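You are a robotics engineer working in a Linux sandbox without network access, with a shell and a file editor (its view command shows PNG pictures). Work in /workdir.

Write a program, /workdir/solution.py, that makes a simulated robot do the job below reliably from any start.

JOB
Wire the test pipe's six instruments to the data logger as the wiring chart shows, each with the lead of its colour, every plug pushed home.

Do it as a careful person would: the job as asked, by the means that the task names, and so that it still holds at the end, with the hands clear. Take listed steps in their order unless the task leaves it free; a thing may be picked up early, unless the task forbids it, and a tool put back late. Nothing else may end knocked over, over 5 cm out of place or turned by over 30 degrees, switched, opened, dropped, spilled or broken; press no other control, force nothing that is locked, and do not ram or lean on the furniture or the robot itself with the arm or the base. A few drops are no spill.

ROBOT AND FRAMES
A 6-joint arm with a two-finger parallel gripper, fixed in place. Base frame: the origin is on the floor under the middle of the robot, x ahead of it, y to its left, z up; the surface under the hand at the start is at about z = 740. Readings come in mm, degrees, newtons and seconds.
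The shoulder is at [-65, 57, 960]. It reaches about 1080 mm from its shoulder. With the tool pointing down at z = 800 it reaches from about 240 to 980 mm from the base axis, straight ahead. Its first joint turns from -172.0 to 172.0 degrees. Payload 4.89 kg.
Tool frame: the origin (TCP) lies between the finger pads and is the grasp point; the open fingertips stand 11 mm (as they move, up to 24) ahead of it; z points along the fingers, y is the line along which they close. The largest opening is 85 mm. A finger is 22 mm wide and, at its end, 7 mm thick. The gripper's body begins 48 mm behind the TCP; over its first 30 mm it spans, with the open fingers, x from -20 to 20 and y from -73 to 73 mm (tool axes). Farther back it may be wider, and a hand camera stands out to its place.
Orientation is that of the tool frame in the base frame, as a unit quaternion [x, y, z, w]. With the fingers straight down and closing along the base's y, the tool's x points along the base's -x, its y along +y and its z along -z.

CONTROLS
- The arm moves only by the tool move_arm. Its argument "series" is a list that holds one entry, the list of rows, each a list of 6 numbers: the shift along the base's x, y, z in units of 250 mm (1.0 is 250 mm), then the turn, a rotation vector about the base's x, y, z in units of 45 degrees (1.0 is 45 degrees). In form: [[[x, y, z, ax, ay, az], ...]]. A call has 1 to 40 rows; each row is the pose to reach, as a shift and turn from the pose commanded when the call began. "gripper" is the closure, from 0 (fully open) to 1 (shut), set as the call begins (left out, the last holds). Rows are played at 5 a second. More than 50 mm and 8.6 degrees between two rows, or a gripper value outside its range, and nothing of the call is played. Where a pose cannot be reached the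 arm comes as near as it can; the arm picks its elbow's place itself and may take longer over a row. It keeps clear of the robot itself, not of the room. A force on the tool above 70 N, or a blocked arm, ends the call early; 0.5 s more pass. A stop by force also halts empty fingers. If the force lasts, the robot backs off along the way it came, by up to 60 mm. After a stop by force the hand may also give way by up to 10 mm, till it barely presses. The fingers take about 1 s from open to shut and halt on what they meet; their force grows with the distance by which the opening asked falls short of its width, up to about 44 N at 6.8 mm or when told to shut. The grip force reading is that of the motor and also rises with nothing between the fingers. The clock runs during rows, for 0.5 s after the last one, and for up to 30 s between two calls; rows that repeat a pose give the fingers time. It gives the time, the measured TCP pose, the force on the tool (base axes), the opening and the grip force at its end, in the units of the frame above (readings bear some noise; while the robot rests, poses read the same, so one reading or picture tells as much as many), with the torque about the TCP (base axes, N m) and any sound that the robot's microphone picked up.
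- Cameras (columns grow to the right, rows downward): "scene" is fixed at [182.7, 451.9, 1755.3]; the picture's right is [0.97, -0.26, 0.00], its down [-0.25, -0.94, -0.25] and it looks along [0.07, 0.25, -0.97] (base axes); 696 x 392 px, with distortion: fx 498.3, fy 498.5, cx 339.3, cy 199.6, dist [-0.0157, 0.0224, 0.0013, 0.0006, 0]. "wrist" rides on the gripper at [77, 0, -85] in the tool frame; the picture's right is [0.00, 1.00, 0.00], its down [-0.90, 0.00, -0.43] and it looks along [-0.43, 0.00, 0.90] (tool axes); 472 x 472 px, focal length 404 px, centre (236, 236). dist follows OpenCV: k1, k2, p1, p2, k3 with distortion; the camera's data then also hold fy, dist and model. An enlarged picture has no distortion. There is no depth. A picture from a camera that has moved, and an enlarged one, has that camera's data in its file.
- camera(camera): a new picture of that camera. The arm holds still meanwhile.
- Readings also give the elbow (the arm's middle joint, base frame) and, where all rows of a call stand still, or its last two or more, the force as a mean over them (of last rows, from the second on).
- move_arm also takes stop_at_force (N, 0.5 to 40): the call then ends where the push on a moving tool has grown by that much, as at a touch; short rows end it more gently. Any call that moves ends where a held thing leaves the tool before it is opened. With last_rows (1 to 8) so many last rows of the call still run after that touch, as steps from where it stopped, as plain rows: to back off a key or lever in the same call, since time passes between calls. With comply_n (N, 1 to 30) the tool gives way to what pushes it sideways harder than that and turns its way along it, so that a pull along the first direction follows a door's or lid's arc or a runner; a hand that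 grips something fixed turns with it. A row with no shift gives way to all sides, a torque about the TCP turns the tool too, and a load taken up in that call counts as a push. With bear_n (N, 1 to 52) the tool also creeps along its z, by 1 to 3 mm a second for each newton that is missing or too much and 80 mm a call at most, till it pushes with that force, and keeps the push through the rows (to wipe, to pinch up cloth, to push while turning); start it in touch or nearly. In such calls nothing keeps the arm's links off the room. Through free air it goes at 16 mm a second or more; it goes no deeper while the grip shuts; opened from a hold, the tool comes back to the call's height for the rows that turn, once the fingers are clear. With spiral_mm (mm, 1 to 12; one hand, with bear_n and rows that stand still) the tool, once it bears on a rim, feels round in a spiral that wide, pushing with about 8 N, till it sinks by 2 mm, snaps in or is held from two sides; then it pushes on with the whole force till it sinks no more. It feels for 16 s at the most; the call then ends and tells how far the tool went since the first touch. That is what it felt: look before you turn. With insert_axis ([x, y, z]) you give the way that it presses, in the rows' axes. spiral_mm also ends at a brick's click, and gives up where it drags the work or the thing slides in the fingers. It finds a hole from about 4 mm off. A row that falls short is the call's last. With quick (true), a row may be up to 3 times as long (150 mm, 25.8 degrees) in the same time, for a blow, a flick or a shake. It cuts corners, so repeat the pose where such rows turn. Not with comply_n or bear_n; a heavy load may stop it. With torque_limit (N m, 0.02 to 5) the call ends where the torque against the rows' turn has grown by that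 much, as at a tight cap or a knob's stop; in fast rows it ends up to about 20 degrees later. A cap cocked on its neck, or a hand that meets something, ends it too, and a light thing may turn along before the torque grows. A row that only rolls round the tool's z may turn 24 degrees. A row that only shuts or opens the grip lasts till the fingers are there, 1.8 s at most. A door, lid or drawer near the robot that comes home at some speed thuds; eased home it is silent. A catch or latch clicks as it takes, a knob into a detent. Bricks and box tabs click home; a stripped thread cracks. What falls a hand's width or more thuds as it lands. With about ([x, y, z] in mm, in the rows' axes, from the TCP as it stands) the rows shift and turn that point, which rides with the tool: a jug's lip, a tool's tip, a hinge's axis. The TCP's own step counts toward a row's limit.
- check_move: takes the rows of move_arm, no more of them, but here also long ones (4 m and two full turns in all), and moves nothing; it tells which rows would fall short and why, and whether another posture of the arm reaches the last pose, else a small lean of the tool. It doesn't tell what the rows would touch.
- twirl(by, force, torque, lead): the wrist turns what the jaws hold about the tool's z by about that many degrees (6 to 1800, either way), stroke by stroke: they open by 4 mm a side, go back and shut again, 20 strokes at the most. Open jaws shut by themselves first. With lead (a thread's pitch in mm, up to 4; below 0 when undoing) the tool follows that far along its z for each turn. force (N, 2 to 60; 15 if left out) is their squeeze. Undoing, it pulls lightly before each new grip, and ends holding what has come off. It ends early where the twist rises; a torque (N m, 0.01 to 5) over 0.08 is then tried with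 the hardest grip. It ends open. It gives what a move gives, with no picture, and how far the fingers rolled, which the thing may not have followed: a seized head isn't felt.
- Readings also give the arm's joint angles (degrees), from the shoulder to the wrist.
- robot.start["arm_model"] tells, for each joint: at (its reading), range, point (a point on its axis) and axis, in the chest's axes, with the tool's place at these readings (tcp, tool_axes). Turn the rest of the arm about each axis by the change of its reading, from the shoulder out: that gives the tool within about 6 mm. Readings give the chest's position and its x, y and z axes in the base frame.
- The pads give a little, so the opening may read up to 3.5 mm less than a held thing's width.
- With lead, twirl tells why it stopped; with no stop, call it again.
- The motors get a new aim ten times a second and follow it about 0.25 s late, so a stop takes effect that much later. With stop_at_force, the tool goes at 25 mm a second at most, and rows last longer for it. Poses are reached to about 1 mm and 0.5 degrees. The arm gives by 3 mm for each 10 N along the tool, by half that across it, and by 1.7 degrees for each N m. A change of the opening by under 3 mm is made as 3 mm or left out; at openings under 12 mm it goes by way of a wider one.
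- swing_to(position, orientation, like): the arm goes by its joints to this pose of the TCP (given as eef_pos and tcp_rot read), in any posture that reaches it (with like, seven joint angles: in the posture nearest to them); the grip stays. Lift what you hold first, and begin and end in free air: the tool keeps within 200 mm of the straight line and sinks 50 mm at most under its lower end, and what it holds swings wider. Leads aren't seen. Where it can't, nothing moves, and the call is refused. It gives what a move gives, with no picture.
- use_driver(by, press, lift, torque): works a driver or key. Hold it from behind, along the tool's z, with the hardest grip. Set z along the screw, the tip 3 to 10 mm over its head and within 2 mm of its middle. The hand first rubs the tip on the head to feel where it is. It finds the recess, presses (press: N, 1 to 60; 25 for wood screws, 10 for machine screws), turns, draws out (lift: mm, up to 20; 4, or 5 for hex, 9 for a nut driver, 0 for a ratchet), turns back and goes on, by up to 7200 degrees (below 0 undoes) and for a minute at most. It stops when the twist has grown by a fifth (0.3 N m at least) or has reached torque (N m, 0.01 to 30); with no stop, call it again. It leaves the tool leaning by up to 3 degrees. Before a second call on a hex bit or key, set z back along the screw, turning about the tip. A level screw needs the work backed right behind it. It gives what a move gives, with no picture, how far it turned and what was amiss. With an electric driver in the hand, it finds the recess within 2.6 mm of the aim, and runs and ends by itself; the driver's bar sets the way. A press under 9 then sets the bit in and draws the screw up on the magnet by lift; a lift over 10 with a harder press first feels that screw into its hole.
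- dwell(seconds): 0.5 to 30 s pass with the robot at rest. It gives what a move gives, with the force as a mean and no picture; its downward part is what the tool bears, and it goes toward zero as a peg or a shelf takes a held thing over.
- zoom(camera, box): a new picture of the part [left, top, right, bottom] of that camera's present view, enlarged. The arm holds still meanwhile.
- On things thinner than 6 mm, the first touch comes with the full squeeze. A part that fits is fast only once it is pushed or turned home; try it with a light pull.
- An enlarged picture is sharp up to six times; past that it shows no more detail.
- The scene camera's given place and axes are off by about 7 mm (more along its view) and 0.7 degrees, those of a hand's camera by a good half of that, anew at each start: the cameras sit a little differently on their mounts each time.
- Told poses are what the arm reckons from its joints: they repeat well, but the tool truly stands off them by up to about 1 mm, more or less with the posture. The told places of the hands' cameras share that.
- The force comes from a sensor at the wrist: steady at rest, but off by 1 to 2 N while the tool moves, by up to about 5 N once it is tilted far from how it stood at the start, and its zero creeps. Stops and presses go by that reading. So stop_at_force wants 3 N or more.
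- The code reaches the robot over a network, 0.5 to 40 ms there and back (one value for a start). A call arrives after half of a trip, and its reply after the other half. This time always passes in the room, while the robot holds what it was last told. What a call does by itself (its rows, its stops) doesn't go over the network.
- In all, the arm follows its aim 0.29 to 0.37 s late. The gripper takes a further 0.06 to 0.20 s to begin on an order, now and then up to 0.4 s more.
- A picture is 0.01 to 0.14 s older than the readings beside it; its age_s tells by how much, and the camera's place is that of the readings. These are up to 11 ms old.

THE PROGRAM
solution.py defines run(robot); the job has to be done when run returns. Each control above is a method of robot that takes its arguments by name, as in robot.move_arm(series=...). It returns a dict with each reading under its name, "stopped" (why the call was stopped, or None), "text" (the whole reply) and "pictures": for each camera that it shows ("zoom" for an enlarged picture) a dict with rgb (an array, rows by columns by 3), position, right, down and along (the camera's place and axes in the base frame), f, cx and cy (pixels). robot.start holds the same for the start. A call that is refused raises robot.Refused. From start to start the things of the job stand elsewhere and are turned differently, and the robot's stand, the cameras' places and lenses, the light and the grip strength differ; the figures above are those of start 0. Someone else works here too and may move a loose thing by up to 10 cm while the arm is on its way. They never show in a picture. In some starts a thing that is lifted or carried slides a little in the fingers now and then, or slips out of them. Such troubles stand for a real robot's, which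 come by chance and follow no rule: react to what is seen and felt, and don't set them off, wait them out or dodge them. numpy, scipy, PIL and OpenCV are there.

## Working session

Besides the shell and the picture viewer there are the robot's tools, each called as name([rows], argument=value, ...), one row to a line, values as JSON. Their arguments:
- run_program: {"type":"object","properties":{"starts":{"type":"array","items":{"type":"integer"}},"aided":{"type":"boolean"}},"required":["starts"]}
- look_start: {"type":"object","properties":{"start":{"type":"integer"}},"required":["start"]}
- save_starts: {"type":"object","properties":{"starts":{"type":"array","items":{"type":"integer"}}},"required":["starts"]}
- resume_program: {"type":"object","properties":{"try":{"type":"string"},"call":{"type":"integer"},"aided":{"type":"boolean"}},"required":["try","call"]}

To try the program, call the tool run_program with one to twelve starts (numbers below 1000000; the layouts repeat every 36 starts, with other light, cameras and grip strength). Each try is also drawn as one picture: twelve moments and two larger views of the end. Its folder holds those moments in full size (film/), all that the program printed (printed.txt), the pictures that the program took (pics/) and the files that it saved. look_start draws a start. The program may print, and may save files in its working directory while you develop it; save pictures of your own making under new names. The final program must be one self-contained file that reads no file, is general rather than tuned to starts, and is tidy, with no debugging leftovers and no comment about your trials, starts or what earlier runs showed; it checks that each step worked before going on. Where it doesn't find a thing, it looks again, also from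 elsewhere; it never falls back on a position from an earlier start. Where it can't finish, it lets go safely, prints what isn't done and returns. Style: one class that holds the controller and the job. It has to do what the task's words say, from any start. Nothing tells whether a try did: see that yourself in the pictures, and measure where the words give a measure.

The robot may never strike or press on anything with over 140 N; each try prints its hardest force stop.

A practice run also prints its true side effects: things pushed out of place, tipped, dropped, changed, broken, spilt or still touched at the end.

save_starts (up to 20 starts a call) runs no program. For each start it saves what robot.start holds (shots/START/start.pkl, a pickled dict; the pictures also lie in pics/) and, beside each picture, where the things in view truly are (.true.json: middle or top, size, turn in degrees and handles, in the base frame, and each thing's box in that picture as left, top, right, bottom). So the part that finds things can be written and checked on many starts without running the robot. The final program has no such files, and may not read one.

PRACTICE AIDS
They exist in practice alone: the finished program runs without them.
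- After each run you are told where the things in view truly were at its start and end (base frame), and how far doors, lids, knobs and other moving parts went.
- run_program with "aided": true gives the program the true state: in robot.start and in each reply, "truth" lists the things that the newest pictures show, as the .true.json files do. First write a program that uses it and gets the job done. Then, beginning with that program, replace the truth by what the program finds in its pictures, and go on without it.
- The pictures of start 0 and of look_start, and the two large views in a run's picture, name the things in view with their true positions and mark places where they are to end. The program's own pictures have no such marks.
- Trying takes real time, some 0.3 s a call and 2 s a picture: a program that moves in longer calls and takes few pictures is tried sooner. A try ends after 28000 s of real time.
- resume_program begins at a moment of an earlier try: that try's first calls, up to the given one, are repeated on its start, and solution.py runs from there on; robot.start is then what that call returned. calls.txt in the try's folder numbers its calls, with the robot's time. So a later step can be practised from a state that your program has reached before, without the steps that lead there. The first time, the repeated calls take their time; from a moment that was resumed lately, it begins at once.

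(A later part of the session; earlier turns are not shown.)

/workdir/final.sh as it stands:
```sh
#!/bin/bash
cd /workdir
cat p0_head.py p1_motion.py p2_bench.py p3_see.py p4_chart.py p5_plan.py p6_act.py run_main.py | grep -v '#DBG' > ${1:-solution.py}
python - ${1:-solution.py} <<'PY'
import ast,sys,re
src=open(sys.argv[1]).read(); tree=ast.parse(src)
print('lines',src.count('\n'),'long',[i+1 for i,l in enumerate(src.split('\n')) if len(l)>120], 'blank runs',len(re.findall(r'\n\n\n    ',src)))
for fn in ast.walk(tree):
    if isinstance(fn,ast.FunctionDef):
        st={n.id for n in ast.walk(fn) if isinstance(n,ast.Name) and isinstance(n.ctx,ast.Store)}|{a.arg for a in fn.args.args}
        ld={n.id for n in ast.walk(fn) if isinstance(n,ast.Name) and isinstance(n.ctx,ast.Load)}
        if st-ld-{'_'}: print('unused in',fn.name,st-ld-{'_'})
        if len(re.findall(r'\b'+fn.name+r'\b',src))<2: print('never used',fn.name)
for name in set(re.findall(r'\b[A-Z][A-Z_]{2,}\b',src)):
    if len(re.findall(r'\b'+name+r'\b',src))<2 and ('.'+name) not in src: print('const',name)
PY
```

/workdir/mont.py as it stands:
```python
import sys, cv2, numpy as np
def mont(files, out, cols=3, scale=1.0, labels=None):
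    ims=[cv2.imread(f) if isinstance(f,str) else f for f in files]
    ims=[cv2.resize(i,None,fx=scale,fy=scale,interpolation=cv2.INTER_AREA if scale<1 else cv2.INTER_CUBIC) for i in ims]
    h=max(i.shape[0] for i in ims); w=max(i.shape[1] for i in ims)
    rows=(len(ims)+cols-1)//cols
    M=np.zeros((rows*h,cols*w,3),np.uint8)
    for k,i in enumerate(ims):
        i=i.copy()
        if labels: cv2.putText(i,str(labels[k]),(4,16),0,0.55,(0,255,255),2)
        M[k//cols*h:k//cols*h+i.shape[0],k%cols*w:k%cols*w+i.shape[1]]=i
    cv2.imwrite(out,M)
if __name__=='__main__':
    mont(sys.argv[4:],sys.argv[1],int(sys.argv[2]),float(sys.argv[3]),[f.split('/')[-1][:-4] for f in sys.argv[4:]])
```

```bash
cd /workdir && cat p3_see.py
```

```text
    # ---------------------------------------------------------------- seeing leads and plugs

    def bench_points(self, view, height):
        """For each pixel, the point in the bench frame where its ray meets the level at this height."""
        rows, cols = view["rgb"].shape[:2]
        uv = np.stack(np.meshgrid(np.arange(cols), np.arange(rows)), -1) + 0.5
        rays = np.dstack([(uv - view["centre"]) / view["f"], np.ones((rows, cols))]) @ view["axes"].T @ self.axes
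        eye = self.to_bench(view["pos"])
        return eye + rays * ((height - eye[2]) / np.minimum(rays[..., 2:], -1e-3))

    def table_mask(self, view):
        """The pixels that show the table in front of the sockets, or things on it."""
        x, y, _ = np.moveaxis(self.bench_points(view, 0.0), -1, 0)
        return (self.unhidden(view) > 0) & (y < np.where(np.abs(x) < 145, -2, 14)) & (y > -480) & (np.abs(x) < 560)

    def balance(self, view):
        grey = np.median(view["rgb"][self.table_mask(view)], 0)
        self.gains = (grey.mean() / grey).astype(np.float32)

    def balanced(self, view, blur):
        """The picture's brightness, its colours with highlights kept neutral, and where a channel is overexposed."""
        raw = cv2.GaussianBlur(view["rgb"], (0, 0), blur)
        rgb = raw * self.gains
        return rgb.mean(2), np.minimum(rgb, 255 * self.gains.min()), np.clip((raw - 240) / 14, 0, 1)

    def colours(self, view):
        """For each lead's colour, how surely each pixel has it (0 to 1)."""
        if "colours" not in view:
            light, rgb, burnt = self.balanced(view, 0.6)
            _, saturation, value = cv2.split(cv2.cvtColor(rgb, cv2.COLOR_RGB2HSV))
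            hue = cv2.cvtColor(rgb * (1 + 0.22 * burnt), cv2.COLOR_RGB2HSV)[..., 0]
            misses = np.array([np.abs((hue - middle + 180) % 360 - 180) for middle in HUES.values()])
            vivid = np.clip((saturation - 0.28) / 0.24, 0, 1) * np.clip((value - 22) / 18, 0, 1)
            maps = dict(zip(HUES, vivid * (misses <= np.minimum(misses.min(0), 30))))
            plain = self.table_mask(view) & (saturation < 0.2)
            level = self.table_brightness(view, light, plain)
            contrast = np.clip((255 * self.gains.mean() / level - 1) / 0.3, 0.4, 1)
            maps["white"] = np.clip(((light / level - 1) / contrast - 0.12) / 0.16, 0, 1) * plain
            view["colours"] = {name: sureness.astype(np.float32) for name, sureness in maps.items()}
        return view["colours"]

    def table_brightness(self, view, light, plain):
        """For each pixel, how bright the bare table round it is."""
        blur = 14 * view["f"][0] / (view["pos"][2] - self.origin[2]) / 8
        small, usable = light[4::8, 4::8], plain[4::8, 4::8].astype(np.float32)
        level = np.median(light[plain]) if plain.any() else light.mean()
        for _ in range(3):
            weight = usable * (np.abs(small / level - 0.95) < 0.25) + 1e-4
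            level = cv2.GaussianBlur(small * weight, (0, 0), blur) / cv2.GaussianBlur(weight, (0, 0), blur)
        return np.maximum(cv2.resize(level, light.shape[::-1]), 1)

    def edge_image(self, view, colour):
        """An image that drops at the outline of a thing of this colour."""
        key = "edges of " + colour
        if key not in view:
            light, rgb, _ = self.balanced(view, 0.9)
            chroma = rgb - rgb.mean(2, keepdims=True)
            if colour == "white":
                image = np.log(np.maximum(light - 1.5 * np.linalg.norm(chroma, axis=2), 0) + 40)
            else:
                tint = np.cos(np.radians(HUES[colour] - np.array([0, 120, 240]))) / np.sqrt(1.5)
                along = chroma @ tint
                aside = np.sqrt(np.maximum((chroma ** 2).sum(2) - along ** 2, 0))
                image = np.maximum(along - 1.2 * aside, 0) / (0.5 * light + 45)
            view[key] = image.astype(np.float32)
        return view[key]

    @staticmethod
    def grid(xs, ys, z=0.0):
        return np.stack([*np.meshgrid(xs, ys), np.full((len(ys), len(xs)), z)], -1).reshape(-1, 3)

    def find_plugs(self, view, colour):
        """The plugs of this colour that lie in a view, by their outline from above, the clearest first."""
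        maps = self.colours(view)
        own = maps[colour] * self.table_mask(view)
        for socket in self.plan[colour]:
            if socket in self.seated:
                own = own * ~self.plug_mask(view, self.seated_plug(socket), 2.0)
        others = np.clip(sum(m for name, m in maps.items() if name != colour), 0, 1)
        floor = self.bench_points(view, BODY_HEIGHT / 2)
        pixel = (view["pos"][2] - self.origin[2]) / view["f"][0]
        thick = cv2.distanceTransform((own > 0.5).astype(np.uint8), cv2.DIST_L2, 3) * pixel > 3.6
        thick = cv2.dilate(thick.astype(np.uint8), np.ones((int(5 / pixel) | 1,) * 2)) > 0
        spots = np.unique((floor[thick][:, :2] / 1.5).round(), axis=0) * 1.5
        if not len(spots):
            return []
        spots = spots[np.linspace(0, len(spots) - 1, min(len(spots), 3000)).astype(int)]
        half = self.kind(colour).width / 2
        parts = ((self.grid(np.linspace(-12, 12, 7), np.linspace(2 - half, half - 2, 3)), 1.0, own + 0.5 * others),
                 (self.grid([-17, -20, -23, -27], [0]), 0.4, own + 0.5 * others),
                 (self.grid([18.5, 21], [-4.5, -2.5, 2.5, 4.5]), -0.5, own),
                 (self.grid([-21, -25], [-6.5, 6.5]), -0.3, own),
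                 (self.grid([-10, 0, 10], [-half - 4.5, half + 4.5]), -0.7, own))
        centres = self.to_base(np.c_[spots, np.full(len(spots), BODY_HEIGHT / 2)])
        rots = [self.axes @ self.turn(UP, yaw) for yaw in range(0, 360, 8)]
        scores = np.array([sum(weight * self.sample(view, image, centres[:, None] + points @ rot.T, 0.0).mean(1)
                               for points, weight, image in parts) / 1.4 for rot in rots])
        scores = 0.7 * scores + 0.3 * ndimage.uniform_filter1d(scores, 3, axis=0, mode="wrap")
        plugs = []
        while scores.max() > 0.62 and len(plugs) < 4:
            turn, spot = np.unravel_index(scores.argmax(), scores.shape)
            plugs.append(Plug(colour, centres[spot], rots[turn], float(scores.max())))
            local = np.abs((centres - centres[spot]) @ rots[turn])
            scores[:, (local[:, 0] < 26) & (local[:, 1] < 10)] = 0
        return plugs

    def kind(self, colour):
        return self.plan[colour][0].kind

    def seated_plug(self, socket):
        colour = next(colour for colour, ends in self.plan.items() if socket in ends)
        return Plug(colour, self.to_base(np.subtract(socket.place, (0, BODY_LENGTH / 2, 0))),
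                    self.axes @ self.turn(UP, 90), 1.0)

    def body_corners(self, colour, margin):
        half = np.array([BODY_LENGTH, self.kind(colour).width, BODY_HEIGHT]) / 2 + margin
        return half * [(x, y, z) for x in (-1, 1) for y in (-1, 1) for z in (-1, 1)]

    def plug_mask(self, view, plug, margin):
        mask = np.zeros(view["rgb"].shape[:2], np.uint8)
        outline = self.project(view, plug.pos + self.body_corners(plug.colour, margin) @ plug.rot.T)
        return cv2.fillConvexPoly(mask, cv2.convexHull(outline.round().astype(np.int32)), 1) > 0

    def outline(self, view, plug):
        """Points on the plug's outline in a view with their outward normals, both in the plug's frame."""
        eye = (view["pos"] - plug.pos) @ plug.rot
        corners = self.body_corners(plug.colour, -BODY_ROUNDING)
        flat = self.project(view, plug.pos + corners @ plug.rot.T).astype(np.float32)
        ring = corners[cv2.convexHull(flat, returnPoints=False).ravel()]
        sides = np.cross(np.roll(ring, -1, 0) - ring, ring - eye)
        sides *= np.sign((sides * ring).sum(1, keepdims=True)) / np.linalg.norm(sides, axis=1, keepdims=True)
        points, normals = [], []
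        for a, b, side, before in zip(ring, np.roll(ring, -1, 0), sides, np.roll(sides, 1, 0)):
            count = int(np.linalg.norm(np.cross(b - a, eye)) / np.linalg.norm(eye) / 1.5) + 1
            spokes = [(a + (b - a) * (k + 0.5) / count, side) for k in range(count)]
            spokes += [(a, before * share + side * (1 - share)) for share in (0.3, 0.7)]
            for core, normal in spokes:
                normal = normal / np.linalg.norm(normal)
                points.append(core + BODY_ROUNDING * normal)
                normals.append(normal)
        across = np.cross([1, 0, 0], eye)
        across /= np.linalg.norm(across)
        clear = [p[0] > -8 or abs(p @ across) > SLEEVE_RADII[0] + 0.5 for p in points]
        points, normals = [p for p, c in zip(points, clear) if c], [n for n, c in zip(normals, clear) if c]
        for side in (-across, across):
            for share in (0.35, 0.5, 0.65, 0.8):
                radius = SLEEVE_RADII[0] + share * (SLEEVE_RADII[1] - SLEEVE_RADII[0])
                points.append(side * radius - [BODY_LENGTH / 2 + share * SLEEVE_LENGTH, 0, 0])
                normals.append(side)
        return np.array(points), np.array(normals)

    def edge_marks(self, view, plug, reach):
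        """Where the picture has an edge near each outline point: points, image normals, offsets along them, weights."""
        points, normals = self.outline(view, plug)
        world = plug.pos + points @ plug.rot.T
        pixels = self.project(view, world)
        stride = self.project(view, world + normals @ plug.rot.T) - pixels
        offsets = np.arange(-reach - 0.3, reach + 0.35, 0.1)
        uv = (pixels[:, None] + offsets[:, None] * stride[:, None]).astype(np.float32)
        profile = cv2.remap(self.edge_image(view, plug.colour), uv[..., 0], uv[..., 1], cv2.INTER_LINEAR,
                            borderValue=np.nan)
        drop = np.nan_to_num(profile[:, :-6] - profile[:, 6:])
        offsets = offsets[3:-3]
        best = (drop * (1 - 0.4 * (offsets / reach) ** 2)).argmax(1)
        top = drop[np.arange(len(drop)), best]
        near = np.clip(drop - 0.6 * top[:, None], 0, None) * (np.abs(offsets - offsets[best, None]) < 0.7) + 1e-9
        found = (near * offsets).sum(1) / near.sum(1)
        scale = np.linalg.norm(stride, axis=1)
        normal = stride / scale[:, None] ** 2
        weight = np.clip(top / (0.12 * np.minimum(scale / 2.5, 1)) - 0.3, 0, 1)
        return points, normal, (pixels * normal).sum(1) + found, weight

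    def fit_plug(self, views, plug, spread, reaches=(3.0, 1.6, 0.9)):
        """Fits a plug's pose to its outline; spread is how far it may be off (shift, then turn, in its own frame).

        The score of the result is the share of the outline that has an edge on it, in the view where that is least.
        """
        def posed(change):
            return plug._replace(pos=plug.pos + plug.rot @ change[:3],
                                 rot=plug.rot @ Rotation.from_rotvec(change[3:6], degrees=True).as_matrix())

        def gaps(change, marks):
            now = posed(change)
            return [(self.project(view, now.pos + points @ now.rot.T) * normal).sum(1) + change[6] - offset
                    for view, (points, normal, offset, _) in zip(views, marks)]

        def misses(change, marks, noise):
            robust = [mark[3] * np.sign(gap) * np.sqrt(np.log1p((gap / noise) ** 2))
                      for gap, mark in zip(gaps(change, marks), marks)]
            return np.r_[np.concatenate(robust) * 0.7, change / spread]

        change, spread = np.zeros(7), np.r_[spread, BLEED]
        for reach in reaches:
            marks = [self.edge_marks(view, posed(change), reach) for view in views]
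            change = least_squares(misses, change, args=(marks, reach / 4), x_scale=spread, max_nfev=25).x
        score = min(np.mean((np.abs(gap) < 0.5) * mark[3]) for gap, mark in zip(gaps(change, marks), marks))
        return posed(change)._replace(score=float(score))
```

```bash
cd /workdir && python - <<'E'
import re
parts="p0_head p1_motion p2_bench p3_see p4_chart p5_plan p6_act".split()
for k,p in enumerate(parts):
    s=open(p+'.py').read().strip('\n')+'\n'
    open(p+'.py','w').write(('\n' if k else '')+s)
E
./final.sh; grep -n -i -E "dbg|self\.log|fault|keep\(|open\(|pickle|TODO" solution.py; python -m pyflakes solution.py 2>/dev/null; sed -n '/def trace/,/def crowding/p' solution.py; sed -n '/def draw_back/,/def winding/p' solution.py
```

```text
lines 1446 long [] blank runs 0
never used run
never used __init__
const TCP
466:            score, (x, y, heading) = max(self.bench_guesses(view), default=(0, (0, 0, 0)))
886:        return min([length - np.linalg.norm(end - point) for end in ends], default=np.inf)
    def trace(self, plug):
        """Follows the lead from the middle of a plug; returns points along it, and how far it turns to the left."""
        if plug.pos.tobytes() in self.traces:
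            return self.traces[plug.pos.tobytes()]
        point = plug.pos - plug.rot[:, 0] * (BODY_LENGTH / 2 + SLEEVE_LENGTH)
        heading, floor = np.arctan2(-plug.rot[1, 0], -plug.rot[0, 0]), self.origin[2] + CORD_WIDTH / 2
        kink, bend = (a.reshape(-1, 1) for a in np.meshgrid(np.linspace(-0.5, 0.5, 11), np.linspace(-0.06, 0.06, 9)))
        points, headings, ahead = [point], [heading], np.arange(1, 13) * CORD_STEP / 3
        shown = 1
        while len(points) * CORD_STEP < CORD_LENGTH and len(points) < shown + 20:
            angles = heading + kink + bend * ahead
            arcs = point + np.cumsum(CORD_STEP / 3 * np.stack([np.cos(angles), np.sin(angles), 0 * angles], -1), 1)
            sag = np.exp(-(((len(points) - 1) * CORD_STEP + ahead) / 70) ** 2)
            arcs[..., 2] = floor + (points[0][2] - floor) * sag
            own = self.seen(self.overview, (plug.colour,), arcs)
            scores = np.maximum(own, 0.5 * self.seen(self.overview, self.other_colours(plug.colour), arcs)).mean(1)
            best = (scores - 0.25 * np.abs(kink[:, 0]) - 1.5 * np.abs(bend[:, 0])).argmax()
            if scores[best] < 0.15:
                break
            point, heading = arcs[best, 2], angles[best, 2]
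            points.append(point)
            headings.append(heading)
            shown = len(points) if own[best, :3].mean() > 0.4 else shown
        body = [plug.pos - k * CORD_STEP * plug.rot[:, 0] for k in range(4)]
        self.traces[plug.pos.tobytes()] = np.array(body + points[:shown]), headings[shown - 1] - headings[0]
        return self.traces[plug.pos.tobytes()]

    def course(self, colour):
        """Points along a lead, in the bench frame, as far as it can be followed from its plugs."""
        ends = self.plugs_of(colour) + self.seated_plugs_of(colour)
        return self.to_bench(np.reshape([point for end in ends for point in self.trace(end)[0]], (-1, 3)))

    def on_top(self, others, colour, points):
        """At points of a lead: from 1 where one of the others is seen on top to -1 where the lead itself is."""
        return self.seen(self.overview, others, points) - self.seen(self.overview, (colour,), points)

    def lying_on(self, colour):
        """The leads that lie on this one, and how much they weigh: about 1 for each crossing, more near a plug."""
        weights = Counter()
        for plug, other in product(self.plugs_of(colour), self.other_colours(colour)):
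            path = self.trace(plug)[0][:34]
            near = (cdist(self.to_bench(path[1:])[:, :2], self.course(other)[:, :2]) < 2 * CORD_STEP).any(1)
            covered = (self.on_top((other,), colour, np.linspace(path[:-1], path[1:], 5)) > 0.3).sum(0) > 1
            for spot, in ndimage.find_objects(ndimage.label(near & covered)[0]):
                weights[other] += 2 - spot.start / 20
        return weights

    def hindrance(self, colour):
        """What speaks against starting on this lead: those that lie on it, and those that it would come to lie on."""
        left, right = (socket.place[0] for socket in self.plan[colour])
        courses = [self.course(other).T for other in self.other_colours(colour) if self.open_sockets(other)]
        covered = sum(((left < x) & (x < right) & (y > WIRED_LEADS_END)).any() for x, y, _ in courses)
        return covered + sum(self.lying_on(colour).values())

    def hook(self):
        """Where two loose leads cross once over and once under: the plug that can be lifted across to part them,
        the other lead's colour and the crossing that stays. None if there is no such plug."""
        paths = {colour: [np.concatenate(np.linspace(path[:-1], path[1:], 4, endpoint=False, axis=1))
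                          for path, _ in map(self.trace, self.plugs_of(colour))]
                 for colour in self.plan if len(self.plugs_of(colour)) == 2}
        options, half = [], int(CORD_LENGTH / 2 / (CORD_STEP / 4))
        for upper, lower in permutations(paths, 2):
            if self.unhookings[frozenset((upper, lower))] >= 2 or set(self.lying_on(upper)) != {lower}:
                continue
            for path in paths[lower]:
                meets = [cdist(path[:, :2], other[:, :2]) < CORD_WIDTH / 2 for other in paths[upper]]
                spots = [spot for spot, in ndimage.find_objects(ndimage.label(np.hstack(meets).any(1))[0])]
                over = self.on_top((upper,), lower, path)
                if len(spots) < 2 or over[spots[0]].mean() < 0.2 or over[spots[1]].mean() > -0.2:
                    continue
                for plug, cord, meet in zip(self.plugs_of(upper), paths[upper], meets):
                    for along in np.flatnonzero(meet[spots[0]].any(0)[:half])[:1]:
                        if (self.on_top(self.other_colours(upper), upper, cord[:along + 1]) > 0.3).sum() < 2:
                            options.append((spots[0].start + along, len(options), plug, lower, path[spots[1]].mean(0)))
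        return min(options)[2:] if options else None

    def crowding(self, plug, place, ahead):
    def draw_back(self, colour, x):
        """Takes a loose lead by the middle of its cord and draws it to its place, far from the sockets."""
        self.drawings[colour] += 1
        options, middle = [], round((CORD_LENGTH / 2 + BODY_LENGTH / 2 + SLEEVE_LENGTH) / CORD_STEP)
        end = self.to_base((x, SPARE_LEADS_END, FINGER_REACH + 17))
        wired, above = tuple(other for other in self.plan if not self.open_sockets(other)), tuple(self.lying_on(colour))
        for plug in self.plugs_of(colour):
            path, _ = self.trace(plug)
            for k, _, yaw, cost in self.cord_grips(plug, path, range(middle - 14, middle + 15)):
                if (plug.pos - path[k]) @ self.axes[:, 1] > 0 and self.crossing(wired, path[k], end) < 0.05:
                    cost += abs(k - middle) / 12 + min(20 * self.crossing(above, path[k], end), 4)
                    options.append((cost, len(options), plug, path[k], yaw))
        if not options:
            raise Trouble(f"the {colour} cord can't be taken near its middle")
        cost, _, plug, point, yaw = min(options)
        self.take_cord(plug, point, yaw)
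        end, rot = self.within_reach(end, self.attitude(np.copysign(90, yaw)))
        self.follow([(np.r_[self.pos[:2], end[2]], self.rot), (end, rot)], step=10, stop_at_force=8)

    def lead_in_the_way(self):
        """The unwired lead to draw back next, lest wired ones come to lie on it, and its place in the row.

        One that lies under another waits as long as some lead can be wired without hindrance.
        """
        places = {colour: self.course(colour) for colour in self.plan if self.plugs_of(colour)}
        near = [colour for colour in places
                if places[colour][:, 1].max() > WIRED_LEADS_END and self.drawings[colour] < 3]
        if not near or any(len(self.open_sockets(colour)) == 1 for colour in self.plan):
            return None
        colour = min(near, key=lambda colour: 2 * self.drawings[colour] + sum(self.lying_on(colour).values())
                     + places[colour][:, 1].mean() / 300)
        if self.lying_on(colour) and not all(map(self.hindrance, places)):
            return None
        row = sorted(places, key=lambda colour: places[colour][:, 0].mean())
        steps = LEAD_SPACING * np.arange(len(row))
        first = isotonic_regression([places[colour][:, 0].mean() for colour in row] - steps).x
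        return colour, (np.clip(first, -SPARE_LEADS_SIDE, SPARE_LEADS_SIDE - steps[-1]) + steps)[row.index(colour)]

    def winding(self, plug, socket):
```

```bash
cd /workdir && cp solution.py old/final_v7.py && for f in p0_head p5_plan p6_act; do cp $f.py old/${f}_v7.py; done
```

```text
(no output)
```

run_program(starts=[200,201,202,203,204,205,206,207,208,209,210,211], aided=false)

```text
start 200: the program ran to its end; ended at 1090 s after 681 calls; force stops 0; side effects: none; picture: runs/040_start200/film.png
truly, at the start (base frame, mm): red lead middle [74.0, 821.0, 743.0]; red plug middle [111.0, 925.0, 746.0], turned -36.0 degrees; red plug middle [163.0, 887.0, 746.0], turned -36.0 degrees; yellow lead middle [183.0, 601.0, 744.0]; yellow plug middle [217.0, 710.0, 746.0], turned -31.0 degrees; yellow plug middle [265.0, 675.0, 747.0], turned -29.0 degrees; blue lead middle [64.0, 751.0, 744.0]; blue plug middle [155.0, 817.0, 747.0], turned -72.0 degrees; blue plug middle [177.0, 756.0, 746.0], turned -70.0 degrees; green lead middle [490.0, 359.0, 743.0]; green plug middle [502.0, 471.0, 746.0], turned -22.0 degrees; green plug middle [561.0, 447.0, 746.0], turned -22.0 degrees; orange lead middle [254.0, 581.0, 744.0]; orange plug middle [340.0, 650.0, 746.0], turned -67.0 degrees; orange plug middle [364.0, 592.0, 746.0], turned -68.0 degrees; white lead middle [325.0, 488.0, 743.0]
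truly, at the end (base frame, mm): red lead middle [153.0, 808.0, 766.0]; red plug middle [156.0, 948.0, 789.0], turned -45.0 degrees; red plug middle [287.0, 796.0, 776.0], turned -45.0 degrees; yellow lead middle [186.0, 772.0, 762.0]; yellow plug middle [200.0, 907.0, 789.0], turned -45.0 degrees; yellow plug middle [317.0, 769.0, 776.0], turned -45.0 degrees; blue lead middle [238.0, 725.0, 764.0]; blue plug middle [242.0, 865.0, 789.0], turned -45.0 degrees; blue plug middle [373.0, 713.0, 776.0], turned -45.0 degrees; green lead middle [354.0, 612.0, 763.0]; green plug middle [345.0, 741.0, 776.0], turned -45.0 degrees; green plug middle [497.0, 610.0, 789.0], turned -45.0 degrees; orange lead middle [405.0, 554.0, 762.0]; orange plug middle [400.0, 683.0, 776.0], turned -45.0 degrees; orange plug middle [538.0, 566.0, 789.0], turned -45.0 degrees; white lead middle [440.0, 521.0, 766.0]
setback: the green plug is not held squarely
all six instruments are wired

start 201: the program ran to its end; ended at 951 s after 604 calls; force stops 0; side effects: none; picture: runs/040_start201/film.png
truly, at the start (base frame, mm): red lead middle [25.0, 766.0, 743.0]; red plug middle [84.0, 861.0, 746.0], turned -49.0 degrees; red plug middle [126.0, 813.0, 746.0], turned -49.0 degrees; yellow lead middle [212.0, 664.0, 749.0]; yellow plug middle [298.0, 733.0, 746.0], turned -67.0 degrees; yellow plug middle [323.0, 674.0, 746.0], turned -67.0 degrees; blue lead middle [174.0, 607.0, 743.0]; blue plug middle [157.0, 718.0, 746.0], turned -8.0 degrees; blue plug middle [220.0, 709.0, 746.0], turned -8.0 degrees; green lead middle [485.0, 365.0, 743.0]; green plug middle [534.0, 466.0, 746.0], turned -43.0 degrees; green plug middle [581.0, 422.0, 746.0], turned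 -43.0 degrees; orange lead middle [326.0, 513.0, 743.0]; orange plug middle [360.0, 619.0, 746.0], turned -33.0 degrees; orange plug middle [412.0, 583.0, 746.0], turned -39.0 degrees; white lead middle [392.0, 413.0, 743.0]
truly, at the end (base frame, mm): red lead middle [188.0, 775.0, 763.0]; red plug middle [191.0, 913.0, 789.0], turned -45.0 degrees; red plug middle [322.0, 761.0, 776.0], turned -45.0 degrees; yellow lead middle [221.0, 738.0, 766.0]; yellow plug middle [235.0, 872.0, 789.0], turned -45.0 degrees; yellow plug middle [352.0, 734.0, 776.0], turned -45.0 degrees; blue lead middle [273.0, 689.0, 764.0]; blue plug middle [277.0, 829.0, 789.0], turned -45.0 degrees; blue plug middle [408.0, 677.0, 776.0], turned -45.0 degrees; green lead middle [391.0, 571.0, 766.0]; green plug middle [380.0, 705.0, 776.0], turned -45.0 degrees; green plug middle [532.0, 575.0, 789.0], turned -45.0 degrees; orange lead middle [441.0, 518.0, 762.0]; orange plug middle [435.0, 647.0, 776.0], turned -45.0 degrees; orange plug middle [573.0, 531.0, 789.0], turned -45.0 degrees; white lead middle [476.0, 486.0, 764.0]
all six instruments are wired

start 202: the program ran to its end; ended at 1079 s after 689 calls; force stops 0; side effects: none; picture: runs/040_start202/film.png
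truly, at the start (base frame, mm): red lead middle [80.0, 849.0, 743.0]; red plug middle [178.0, 902.0, 746.0], turned -79.0 degrees; red plug middle [190.0, 839.0, 746.0], turned -79.0 degrees; yellow lead middle [241.0, 548.0, 743.0]; yellow plug middle [314.0, 634.0, 746.0], turned -57.0 degrees; yellow plug middle [349.0, 580.0, 746.0], turned -57.0 degrees; blue lead middle [119.0, 647.0, 743.0]; blue plug middle [199.0, 726.0, 746.0], turned -63.0 degrees; blue plug middle [229.0, 669.0, 746.0], turned -63.0 degrees; green lead middle [558.0, 350.0, 743.0]; green plug middle [601.0, 454.0, 746.0], turned -39.0 degrees; green plug middle [651.0, 414.0, 746.0], turned -39.0 degrees; orange lead middle [333.0, 558.0, 744.0]; orange plug middle [409.0, 638.0, 746.0], turned -60.0 degrees; orange plug middle [441.0, 583.0, 746.0], turned -60.0 degrees; white lead middle [450.0, 387.0, 743.0]
truly, at the end (base frame, mm): red lead middle [224.0, 739.0, 762.0]; red plug middle [227.0, 877.0, 789.0], turned -45.0 degrees; red plug middle [358.0, 725.0, 776.0], turned -45.0 degrees; yellow lead middle [257.0, 701.0, 763.0]; yellow plug middle [271.0, 836.0, 789.0], turned -45.0 degrees; yellow plug middle [387.0, 699.0, 776.0], turned -45.0 degrees; blue lead middle [309.0, 653.0, 765.0]; blue plug middle [313.0, 794.0, 789.0], turned -45.0 degrees; blue plug middle [444.0, 642.0, 776.0], turned -45.0 degrees; green lead middle [427.0, 536.0, 764.0]; green plug middle [415.0, 670.0, 776.0], turned -45.0 degrees; green plug middle [567.0, 539.0, 790.0], turned -45.0 degrees; orange lead middle [475.0, 483.0, 762.0]; orange plug middle [471.0, 612.0, 776.0], turned -45.0 degrees; orange plug middle [609.0, 496.0, 789.0], turned -45.0 degrees; white lead middle [511.0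, 450.0, 768.0]
setback: the orange plug sits badly in the fingers
setback: the green plug sits badly in the fingers
all six instruments are wired

start 203: the program ran to its end; ended at 1035 s after 663 calls; force stops 0; side effects: none; picture: runs/040_start203/film.png
truly, at the start (base frame, mm): red lead middle [76.0, 845.0, 743.0]; red plug middle [61.0, 955.0, 746.0], turned -9.0 degrees; red plug middle [124.0, 945.0, 746.0], turned -9.0 degrees; yellow lead middle [199.0, 644.0, 743.0]; yellow plug middle [264.0, 736.0, 746.0], turned -52.0 degrees; yellow plug middle [304.0, 686.0, 746.0], turned -51.0 degrees; blue lead middle [140.0, 592.0, 744.0]; blue plug middle [167.0, 701.0, 746.0], turned -32.0 degrees; blue plug middle [221.0, 671.0, 747.0], turned -31.0 degrees; green lead middle [452.0, 341.0, 743.0]; green plug middle [504.0, 441.0, 746.0], turned -44.0 degrees; green plug middle [550.0, 396.0, 746.0], turned -44.0 degrees; orange lead middle [289.0, 592.0, 743.0]; orange plug middle [366.0, 672.0, 746.0], turned -60.0 degrees; orange plug middle [397.0, 616.0, 746.0], turned -60.0 degrees; white lead middle [379.0, 530.0, 743.0]
truly, at the end (base frame, mm): red lead middle [153.0, 810.0, 762.0]; red plug middle [156.0, 948.0, 789.0], turned -45.0 degrees; red plug middle [287.0, 796.0, 776.0], turned -45.0 degrees; yellow lead middle [186.0, 772.0, 763.0]; yellow plug middle [200.0, 907.0, 789.0], turned -45.0 degrees; yellow plug middle [317.0, 769.0, 776.0], turned -45.0 degrees; blue lead middle [238.0, 725.0, 763.0]; blue plug middle [242.0, 865.0, 789.0], turned -45.0 degrees; blue plug middle [373.0, 713.0, 776.0], turned -45.0 degrees; green lead middle [356.0, 606.0, 763.0]; green plug middle [345.0, 741.0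, 776.0], turned -45.0 degrees; green plug middle [497.0, 610.0, 789.0], turned -45.0 degrees; orange lead middle [405.0, 554.0, 762.0]; orange plug middle [400.0, 683.0, 776.0], turned -45.0 degrees; orange plug middle [538.0, 566.0, 789.0], turned -45.0 degrees; white lead middle [442.0, 521.0, 762.0]
setback: the yellow cord is not where it was seen
all six instruments are wired

start 204: the program ran to its end; ended at 1070 s after 666 calls; force stops 0; side effects: none; picture: runs/040_start204/film.png
truly, at the start (base frame, mm): red lead middle [11.0, 757.0, 743.0]; red plug middle [88.0, 838.0, 746.0], turned -60.0 degrees; red plug middle [119.0, 783.0, 746.0], turned -60.0 degrees; yellow lead middle [222.0, 660.0, 743.0]; yellow plug middle [293.0, 749.0, 746.0], turned -55.0 degrees; yellow plug middle [330.0, 696.0, 746.0], turned -55.0 degrees; blue lead middle [95.0, 707.0, 743.0]; blue plug middle [181.0, 780.0, 746.0], turned -66.0 degrees; blue plug middle [207.0, 721.0, 746.0], turned -66.0 degrees; green lead middle [424.0, 281.0, 743.0]; green plug middle [441.0, 393.0, 746.0], turned -25.0 degrees; green plug middle [499.0, 365.0, 746.0], turned -25.0 degrees; orange lead middle [313.0, 533.0, 743.0]; orange plug middle [376.0, 624.0, 746.0], turned -51.0 degrees; orange plug middle [416.0, 574.0, 746.0], turned -51.0 degrees; white lead middle [429.0, 484.0, 743.0]
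truly, at the end (base frame, mm): red lead middle [188.0, 775.0, 764.0]; red plug middle [191.0, 913.0, 790.0], turned -45.0 degrees; red plug middle [322.0, 761.0, 776.0], turned -45.0 degrees; yellow lead middle [222.0, 737.0, 762.0]; yellow plug middle [235.0, 872.0, 789.0], turned -45.0 degrees; yellow plug middle [352.0, 734.0, 776.0], turned -45.0 degrees; blue lead middle [273.0, 689.0, 765.0]; blue plug middle [277.0, 829.0, 789.0], turned -45.0 degrees; blue plug middle [408.0, 677.0, 776.0], turned -45.0 degrees; green lead middle [390.0, 576.0, 761.0]; green plug middle [380.0, 705.0, 776.0], turned -45.0 degrees; green plug middle [532.0, 575.0, 789.0], turned -45.0 degrees; orange lead middle [440.0, 518.0, 763.0]; orange plug middle [435.0, 647.0, 776.0], turned -45.0 degrees; orange plug middle [573.0, 531.0, 789.0], turned -45.0 degrees; white lead middle [477.0, 486.0, 762.0]
setback: the green plug is not held squarely
all six instruments are wired

start 205: the program ran to its end; ended at 998 s after 658 calls; force stops 0; side effects: none; picture: runs/040_start205/film.png
truly, at the start (base frame, mm): red lead middle [596.0, 555.0, 743.0]; red plug middle [698.0, 598.0, 746.0], turned -84.0 degrees; red plug middle [705.0, 534.0, 746.0], turned -84.0 degrees; yellow lead middle [517.0, 299.0, 743.0]; yellow plug middle [624.0, 336.0, 746.0], turned -87.0 degrees; yellow plug middle [627.0, 272.0, 746.0], turned -87.0 degrees; blue lead middle [549.0, 408.0, 743.0]; blue plug middle [655.0, 445.0, 746.0], turned -88.0 degrees; blue plug middle [658.0, 381.0, 746.0], turned -88.0 degrees; green lead middle [605.0, -100.0, 743.0]; green plug middle [680.0, -16.0, 746.0], turned -58.0 degrees; green plug middle [714.0, -70.0, 746.0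], turned -58.0 degrees; orange lead middle [500.0, 183.0, 743.0]; orange plug middle [603.0, 230.0, 746.0], turned -79.0 degrees; orange plug middle [605.0, 171.0, 746.0], turned -79.0 degrees; white lead middle [469.0, 65.0, 762.0]
truly, at the end (base frame, mm): red lead middle [631.0, 465.0, 763.0]; red plug middle [730.0, 560.0, 789.0], turned -90.0 degrees; red plug middle [716.0, 361.0, 776.0], turned -91.0 degrees; yellow lead middle [627.0, 414.0, 764.0]; yellow plug middle [733.0, 500.0, 789.0], turned -90.0 degrees; yellow plug middle [718.0, 320.0, 776.0], turned -90.0 degrees; blue lead middle [631.0, 345.0, 763.0]; blue plug middle [732.0, 440.0, 789.0], turned -90.0 degrees; blue plug middle [717.0, 240.0, 776.0], turned -90.0 degrees; green lead middle [631.0, 177.0, 763.0]; green plug middle [717.0, 280.0, 776.0], turned -90.0 degrees; green plug middle [732.0, 80.0, 789.0], turned -90.0 degrees; orange lead middle [628.0, 105.0, 763.0]; orange plug middle [716.0, 200.0, 776.0], turned -90.0 degrees; orange plug middle [731.0, 20.0, 789.0], turned -90.0 degrees; white lead middle [631.0, 55.0, 763.0]
setback: the white cord is not where it was seen
setback: the white cord is not where it was seen
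setback: the fingers met something on the way down
all six instruments are wired

start 206: the program ran to its end; ended at 1044 s after 664 calls; force stops 0; side effects: none; picture: runs/040_start206/film.png
truly, at the start (base frame, mm): red lead middle [53.0, 688.0, 743.0]; red plug middle [127.0, 772.0, 746.0], turned -58.0 degrees; red plug middle [161.0, 717.0, 746.0], turned -58.0 degrees; yellow lead middle [217.0, 575.0, 744.0]; yellow plug middle [315.0, 634.0, 747.0], turned -74.0 degrees; yellow plug middle [330.0, 572.0, 746.0], turned -76.0 degrees; blue lead middle [203.0, 617.0, 744.0]; blue plug middle [226.0, 719.0, 746.0], turned -36.0 degrees; blue plug middle [291.0, 699.0, 746.0], turned -33.0 degrees; green lead middle [486.0, 336.0, 743.0]; green plug middle [570.0, 412.0, 746.0], turned -59.0 degrees; green plug middle [597.0, 355.0, 746.0], turned -66.0 degrees; orange lead middle [372.0, 460.0, 743.0]; orange plug middle [406.0, 565.0, 746.0], turned -35.0 degrees; orange plug middle [459.0, 529.0, 746.0], turned -35.0 degrees; white lead middle [381.0, 360.0, 743.0]
truly, at the end (base frame, mm): red lead middle [224.0, 739.0, 762.0]; red plug middle [227.0, 877.0, 789.0], turned -45.0 degrees; red plug middle [357.0, 725.0, 775.0], turned -45.0 degrees; yellow lead middle [257.0, 701.0, 763.0]; yellow plug middle [271.0, 836.0, 789.0], turned -45.0 degrees; yellow plug middle [387.0, 699.0, 776.0], turned -45.0 degrees; blue lead middle [309.0, 655.0, 762.0]; blue plug middle [313.0, 794.0, 789.0], turned -45.0 degrees; blue plug middle [444.0, 642.0, 776.0], turned -45.0 degrees; green lead middle [427.0, 537.0, 762.0]; green plug middle [415.0, 670.0, 776.0], turned -45.0 degrees; green plug middle [567.0, 539.0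, 789.0], turned -45.0 degrees; orange lead middle [476.0, 483.0, 763.0]; orange plug middle [471.0, 612.0, 776.0], turned -45.0 degrees; orange plug middle [609.0, 496.0, 789.0], turned -45.0 degrees; white lead middle [512.0, 451.0, 763.0]
all six instruments are wired

start 207: the program ran to its end; ended at 1391 s after 929 calls; force stops 0; side effects: none; picture: runs/040_start207/film.png
truly, at the start (base frame, mm): red lead middle [425.0, 526.0, 743.0]; red plug middle [536.0, 518.0, 746.0], turned -111.0 degrees; red plug middle [513.0, 459.0, 746.0], turned -111.0 degrees; yellow lead middle [492.0, 224.0, 744.0]; yellow plug middle [604.0, 224.0, 746.0], turned -106.0 degrees; yellow plug middle [587.0, 162.0, 746.0], turned -107.0 degrees; blue lead middle [466.0, 293.0, 744.0]; blue plug middle [570.0, 342.0, 746.0], turned -78.0 degrees; blue plug middle [573.0, 282.0, 746.0], turned -79.0 degrees; green lead middle [570.0, -103.0, 744.0]; green plug middle [684.0, -98.0, 747.0], turned -105.0 degrees; green plug middle [667.0, -160.0, 746.0], turned -105.0 degrees; orange lead middle [581.0, 234.0, 744.0]; orange plug middle [687.0, 263.0, 746.0], turned -92.0 degrees; orange plug middle [687.0, 200.0, 746.0], turned -92.0 degrees; white lead middle [566.0, -58.0, 744.0]
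truly, at the end (base frame, mm): red lead middle [629.0, 414.0, 765.0]; red plug middle [730.0, 510.0, 789.0], turned -90.0 degrees; red plug middle [715.0, 310.0, 775.0], turned -90.0 degrees; yellow lead middle [628.0, 364.0, 762.0]; yellow plug middle [733.0, 450.0, 789.0], turned -90.0 degrees; yellow plug middle [718.0, 270.0, 776.0], turned -90.0 degrees; blue lead middle [630.0, 294.0, 765.0]; blue plug middle [732.0, 390.0, 789.0], turned -90.0 degrees; blue plug middle [717.0, 191.0, 776.0], turned -90.0 degrees; green lead middle [353.0, 42.0, 743.0]; green plug middle [465.0, 15.0, 746.0], turned -121.0 degrees; green plug middle [425.0, -42.0, 746.0], turned -121.0 degrees; orange lead middle [628.0, 56.0, 763.0]; orange plug middle [715.0, 150.0, 777.0], turned -90.0 degrees; orange plug middle [731.0, -30.0, 789.0], turned -90.0 degrees; white lead middle [361.0, 47.0, 744.0]
setback: the yellow plug does not go into port 2
setback: the red plug sits badly in the fingers
setback: the fingers met something on the way down
setback: the fingers met something on the way down
setback: the fingers met something on the way down
setback: the fingers met something on the way down
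setback: the fingers met something on the way down
setback: the fingers met something on the way down
setback: the fingers met something on the way down
setback: the fingers met something on the way down
setback: the green cord is not where it was seen
setback: the fingers met something on the way down
setback: the fingers met something on the way down
setback: the fingers met something on the way down
setback: the fingers met something on the way down
setback: the fingers met something on the way down
setback: the fingers met something on the way down
stopped: no way forward is left
not wired: port 3, port 6, test meter, outlet temperature

start 208: the program ran to its end; ended at 992 s after 627 calls; force stops 0; side effects: none; picture: runs/040_start208/film.png
truly, at the start (base frame, mm): red lead middle [164.0, 800.0, 743.0]; red plug middle [235.0, 885.0, 746.0], turned -57.0 degrees; red plug middle [270.0, 832.0, 746.0], turned -57.0 degrees; yellow lead middle [367.0, 577.0, 743.0]; yellow plug middle [377.0, 690.0, 746.0], turned -22.0 degrees; yellow plug middle [437.0, 666.0, 746.0], turned -22.0 degrees; blue lead middle [220.0, 666.0, 743.0]; blue plug middle [290.0, 754.0, 746.0], turned -55.0 degrees; blue plug middle [327.0, 701.0, 746.0], turned -55.0 degrees; green lead middle [609.0, 332.0, 743.0]; green plug middle [659.0, 433.0, 746.0], turned -43.0 degrees; green plug middle [706.0, 389.0, 746.0], turned -43.0 degrees; orange lead middle [405.0, 451.0, 743.0]; orange plug middle [426.0, 560.0, 746.0], turned -28.0 degrees; orange plug middle [483.0, 530.0, 746.0], turned -28.0 degrees; white lead middle [477.0, 367.0, 743.0]
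truly, at the end (base frame, mm): red lead middle [295.0, 739.0, 763.0]; red plug middle [297.0, 877.0, 790.0], turned -45.0 degrees; red plug middle [428.0, 725.0, 776.0], turned -45.0 degrees; yellow lead middle [328.0, 701.0, 762.0]; yellow plug middle [342.0, 836.0, 789.0], turned -45.0 degrees; yellow plug middle [458.0, 699.0, 776.0], turned -45.0 degrees; blue lead middle [379.0, 654.0, 763.0]; blue plug middle [383.0, 794.0, 789.0], turned -45.0 degrees; blue plug middle [514.0, 642.0, 776.0], turned -45.0 degrees; green lead middle [497.0, 535.0, 766.0]; green plug middle [486.0, 670.0, 776.0], turned -45.0 degrees; green plug middle [638.0, 539.0, 789.0], turned -45.0 degrees; orange lead middle [546.0, 483.0, 762.0]; orange plug middle [541.0, 612.0, 776.0], turned -45.0 degrees; orange plug middle [679.0, 496.0, 789.0], turned -45.0 degrees; white lead middle [582.0, 450.0, 765.0]
all six instruments are wired

start 209: the program ran to its end; ended at 965 s after 631 calls; force stops 0; side effects: none; picture: runs/040_start209/film.png
truly, at the start (base frame, mm): red lead middle [34.0, 715.0, 743.0]; red plug middle [55.0, 824.0, 746.0], turned -28.0 degrees; red plug middle [112.0, 794.0, 746.0], turned -28.0 degrees; yellow lead middle [231.0, 633.0, 745.0]; yellow plug middle [276.0, 736.0, 746.0], turned -44.0 degrees; yellow plug middle [323.0, 692.0, 746.0], turned -44.0 degrees; blue lead middle [161.0, 645.0, 743.0]; blue plug middle [147.0, 757.0, 746.0], turned -10.0 degrees; blue plug middle [210.0, 746.0, 746.0], turned -10.0 degrees; green lead middle [448.0, 351.0, 743.0]; green plug middle [535.0, 423.0, 746.0], turned -67.0 degrees; green plug middle [560.0, 364.0, 746.0], turned -67.0 degrees; orange lead middle [248.0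, 527.0, 743.0]; orange plug middle [271.0, 635.0, 746.0], turned -29.0 degrees; orange plug middle [327.0, 604.0, 746.0], turned -29.0 degrees; white lead middle [431.0, 458.0, 743.0]
truly, at the end (base frame, mm): red lead middle [188.0, 774.0, 764.0]; red plug middle [191.0, 912.0, 790.0], turned -45.0 degrees; red plug middle [322.0, 761.0, 776.0], turned -45.0 degrees; yellow lead middle [224.0, 734.0, 763.0]; yellow plug middle [235.0, 872.0, 789.0], turned -45.0 degrees; yellow plug middle [352.0, 734.0, 776.0], turned -45.0 degrees; blue lead middle [273.0, 688.0, 765.0]; blue plug middle [277.0, 829.0, 788.0], turned -45.0 degrees; blue plug middle [408.0, 677.0, 776.0], turned -45.0 degrees; green lead middle [392.0, 570.0, 764.0]; green plug middle [380.0, 705.0, 776.0], turned -45.0 degrees; green plug middle [532.0, 574.0, 789.0], turned -45.0 degrees; orange lead middle [440.0, 519.0, 762.0]; orange plug middle [435.0, 647.0, 776.0], turned -45.0 degrees; orange plug middle [573.0, 531.0, 789.0], turned -45.0 degrees; white lead middle [477.0, 486.0, 762.0]
all six instruments are wired

start 210: the program ran to its end; ended at 1290 s after 813 calls; force stops 0; side effects: none; picture: runs/040_start210/film.png
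truly, at the start (base frame, mm): red lead middle [111.0, 741.0, 744.0]; red plug middle [121.0, 847.0, 746.0], turned -20.0 degrees; red plug middle [180.0, 832.0, 746.0], turned -26.0 degrees; yellow lead middle [278.0, 646.0, 743.0]; yellow plug middle [360.0, 724.0, 746.0], turned -63.0 degrees; yellow plug middle [389.0, 666.0, 746.0], turned -63.0 degrees; blue lead middle [172.0, 695.0, 743.0]; blue plug middle [249.0, 777.0, 746.0], turned -59.0 degrees; blue plug middle [281.0, 721.0, 746.0], turned -60.0 degrees; green lead middle [614.0, 332.0, 743.0]; green plug middle [622.0, 444.0, 746.0], turned -21.0 degrees; green plug middle [682.0, 422.0, 746.0], turned -21.0 degrees; orange lead middle [367.0, 477.0, 744.0]; orange plug middle [408.0, 581.0, 746.0], turned -35.0 degrees; orange plug middle [454.0, 543.0, 747.0], turned -36.0 degrees; white lead middle [395.0, 451.0, 744.0]
truly, at the end (base frame, mm): red lead middle [259.0, 774.0, 761.0]; red plug middle [262.0, 912.0, 788.0], turned -45.0 degrees; red plug middle [393.0, 761.0, 776.0], turned -45.0 degrees; yellow lead middle [293.0, 736.0, 763.0]; yellow plug middle [306.0, 872.0, 789.0], turned -45.0 degrees; yellow plug middle [423.0, 734.0, 776.0], turned -45.0 degrees; blue lead middle [344.0, 689.0, 763.0]; blue plug middle [348.0, 829.0, 789.0], turned -45.0 degrees; blue plug middle [479.0, 677.0, 776.0], turned -45.0 degrees; green lead middle [462.0, 571.0, 763.0]; green plug middle [451.0, 705.0, 776.0], turned -45.0 degrees; green plug middle [603.0, 575.0, 789.0], turned -45.0 degrees; orange lead middle [510.0, 520.0, 762.0]; orange plug middle [506.0, 647.0, 776.0], turned -45.0 degrees; orange plug middle [644.0, 531.0, 789.0], turned -46.0 degrees; white lead middle [555.0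, 491.0, 778.0]
setback: the fingers met something on the way down
setback: the fingers met something on the way down
setback: the fingers met something on the way down
all six instruments are wired

start 211: the program ran to its end; ended at 1042 s after 650 calls; force stops 0; side effects: none; picture: runs/040_start211/film.png
truly, at the start (base frame, mm): red lead middle [585.0, 696.0, 743.0]; red plug middle [696.0, 697.0, 746.0], turned -106.0 degrees; red plug middle [678.0, 635.0, 746.0], turned -106.0 degrees; yellow lead middle [568.0, 434.0, 743.0]; yellow plug middle [680.0, 420.0, 746.0], turned -114.0 degrees; yellow plug middle [655.0, 361.0, 746.0], turned -114.0 degrees; blue lead middle [461.0, 447.0, 743.0]; blue plug middle [563.0, 496.0, 746.0], turned -81.0 degrees; blue plug middle [572.0, 433.0, 747.0], turned -81.0 degrees; green lead middle [577.0, 22.0, 743.0]; green plug middle [689.0, 31.0, 746.0], turned -102.0 degrees; green plug middle [676.0, -32.0, 746.0], turned -102.0 degrees; orange lead middle [545.0, 247.0, 743.0]; orange plug middle [641.0, 304.0, 746.0], turned -76.0 degrees; orange plug middle [656.0, 241.0, 746.0], turned -76.0 degrees; white lead middle [575.0, 104.0, 743.0]
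truly, at the end (base frame, mm): red lead middle [631.0, 514.0, 762.0]; red plug middle [731.0, 610.0, 789.0], turned -90.0 degrees; red plug middle [716.0, 410.0, 776.0], turned -90.0 degrees; yellow lead middle [627.0, 464.0, 764.0]; yellow plug middle [733.0, 550.0, 789.0], turned -90.0 degrees; yellow plug middle [718.0, 370.0, 776.0], turned -90.0 degrees; blue lead middle [631.0, 394.0, 764.0]; blue plug middle [732.0, 490.0, 789.0], turned -90.0 degrees; blue plug middle [718.0, 290.0, 776.0], turned -90.0 degrees; green lead middle [630.0, 227.0, 764.0]; green plug middle [718.0, 330.0, 776.0], turned -90.0 degrees; green plug middle [733.0, 130.0, 789.0], turned -90.0 degrees; orange lead middle [628.0, 155.0, 762.0]; orange plug middle [716.0, 250.0, 776.0], turned -90.0 degrees; orange plug middle [731.0, 70.0, 789.0], turned -90.0 degrees; white lead middle [630.0, 106.0, 765.0]
setback: the yellow cord is not where it was seen
all six instruments are wired
```

```bash
cd /workdir; ls runs/040_start207/pics | grep png | wc -l; ls runs/040_start207/pics | tail -8; tail -5 runs/040_start207/calls.txt | cut -c1-200; python - <<'E'
import glob,cv2
from mont import mont
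fs=sorted(glob.glob('runs/040_start207/pics/*wrist*.png'))
print(len(fs))
sel=[fs[k] for k in (-96,-95,-70,-69,-45,-44,-8,-7,-4,-3,-2,-1)]
mont([cv2.imread(f) for f in sel],'tmp/a.png',4,0.85,[f.split('/')[-1] for f in sel])
E
```

```text
209
973_wrist.json
973_wrist.png
976_wrist.json
976_wrist.png
979_wrist.json
979_wrist.png
982_wrist.json
982_wrist.png
925 1385.2 s move_arm
926 1386.2 s move_arm
927 1387.5 s move_arm
928 1390.2 s swing_to
929 1391.2 s dwell
190
```

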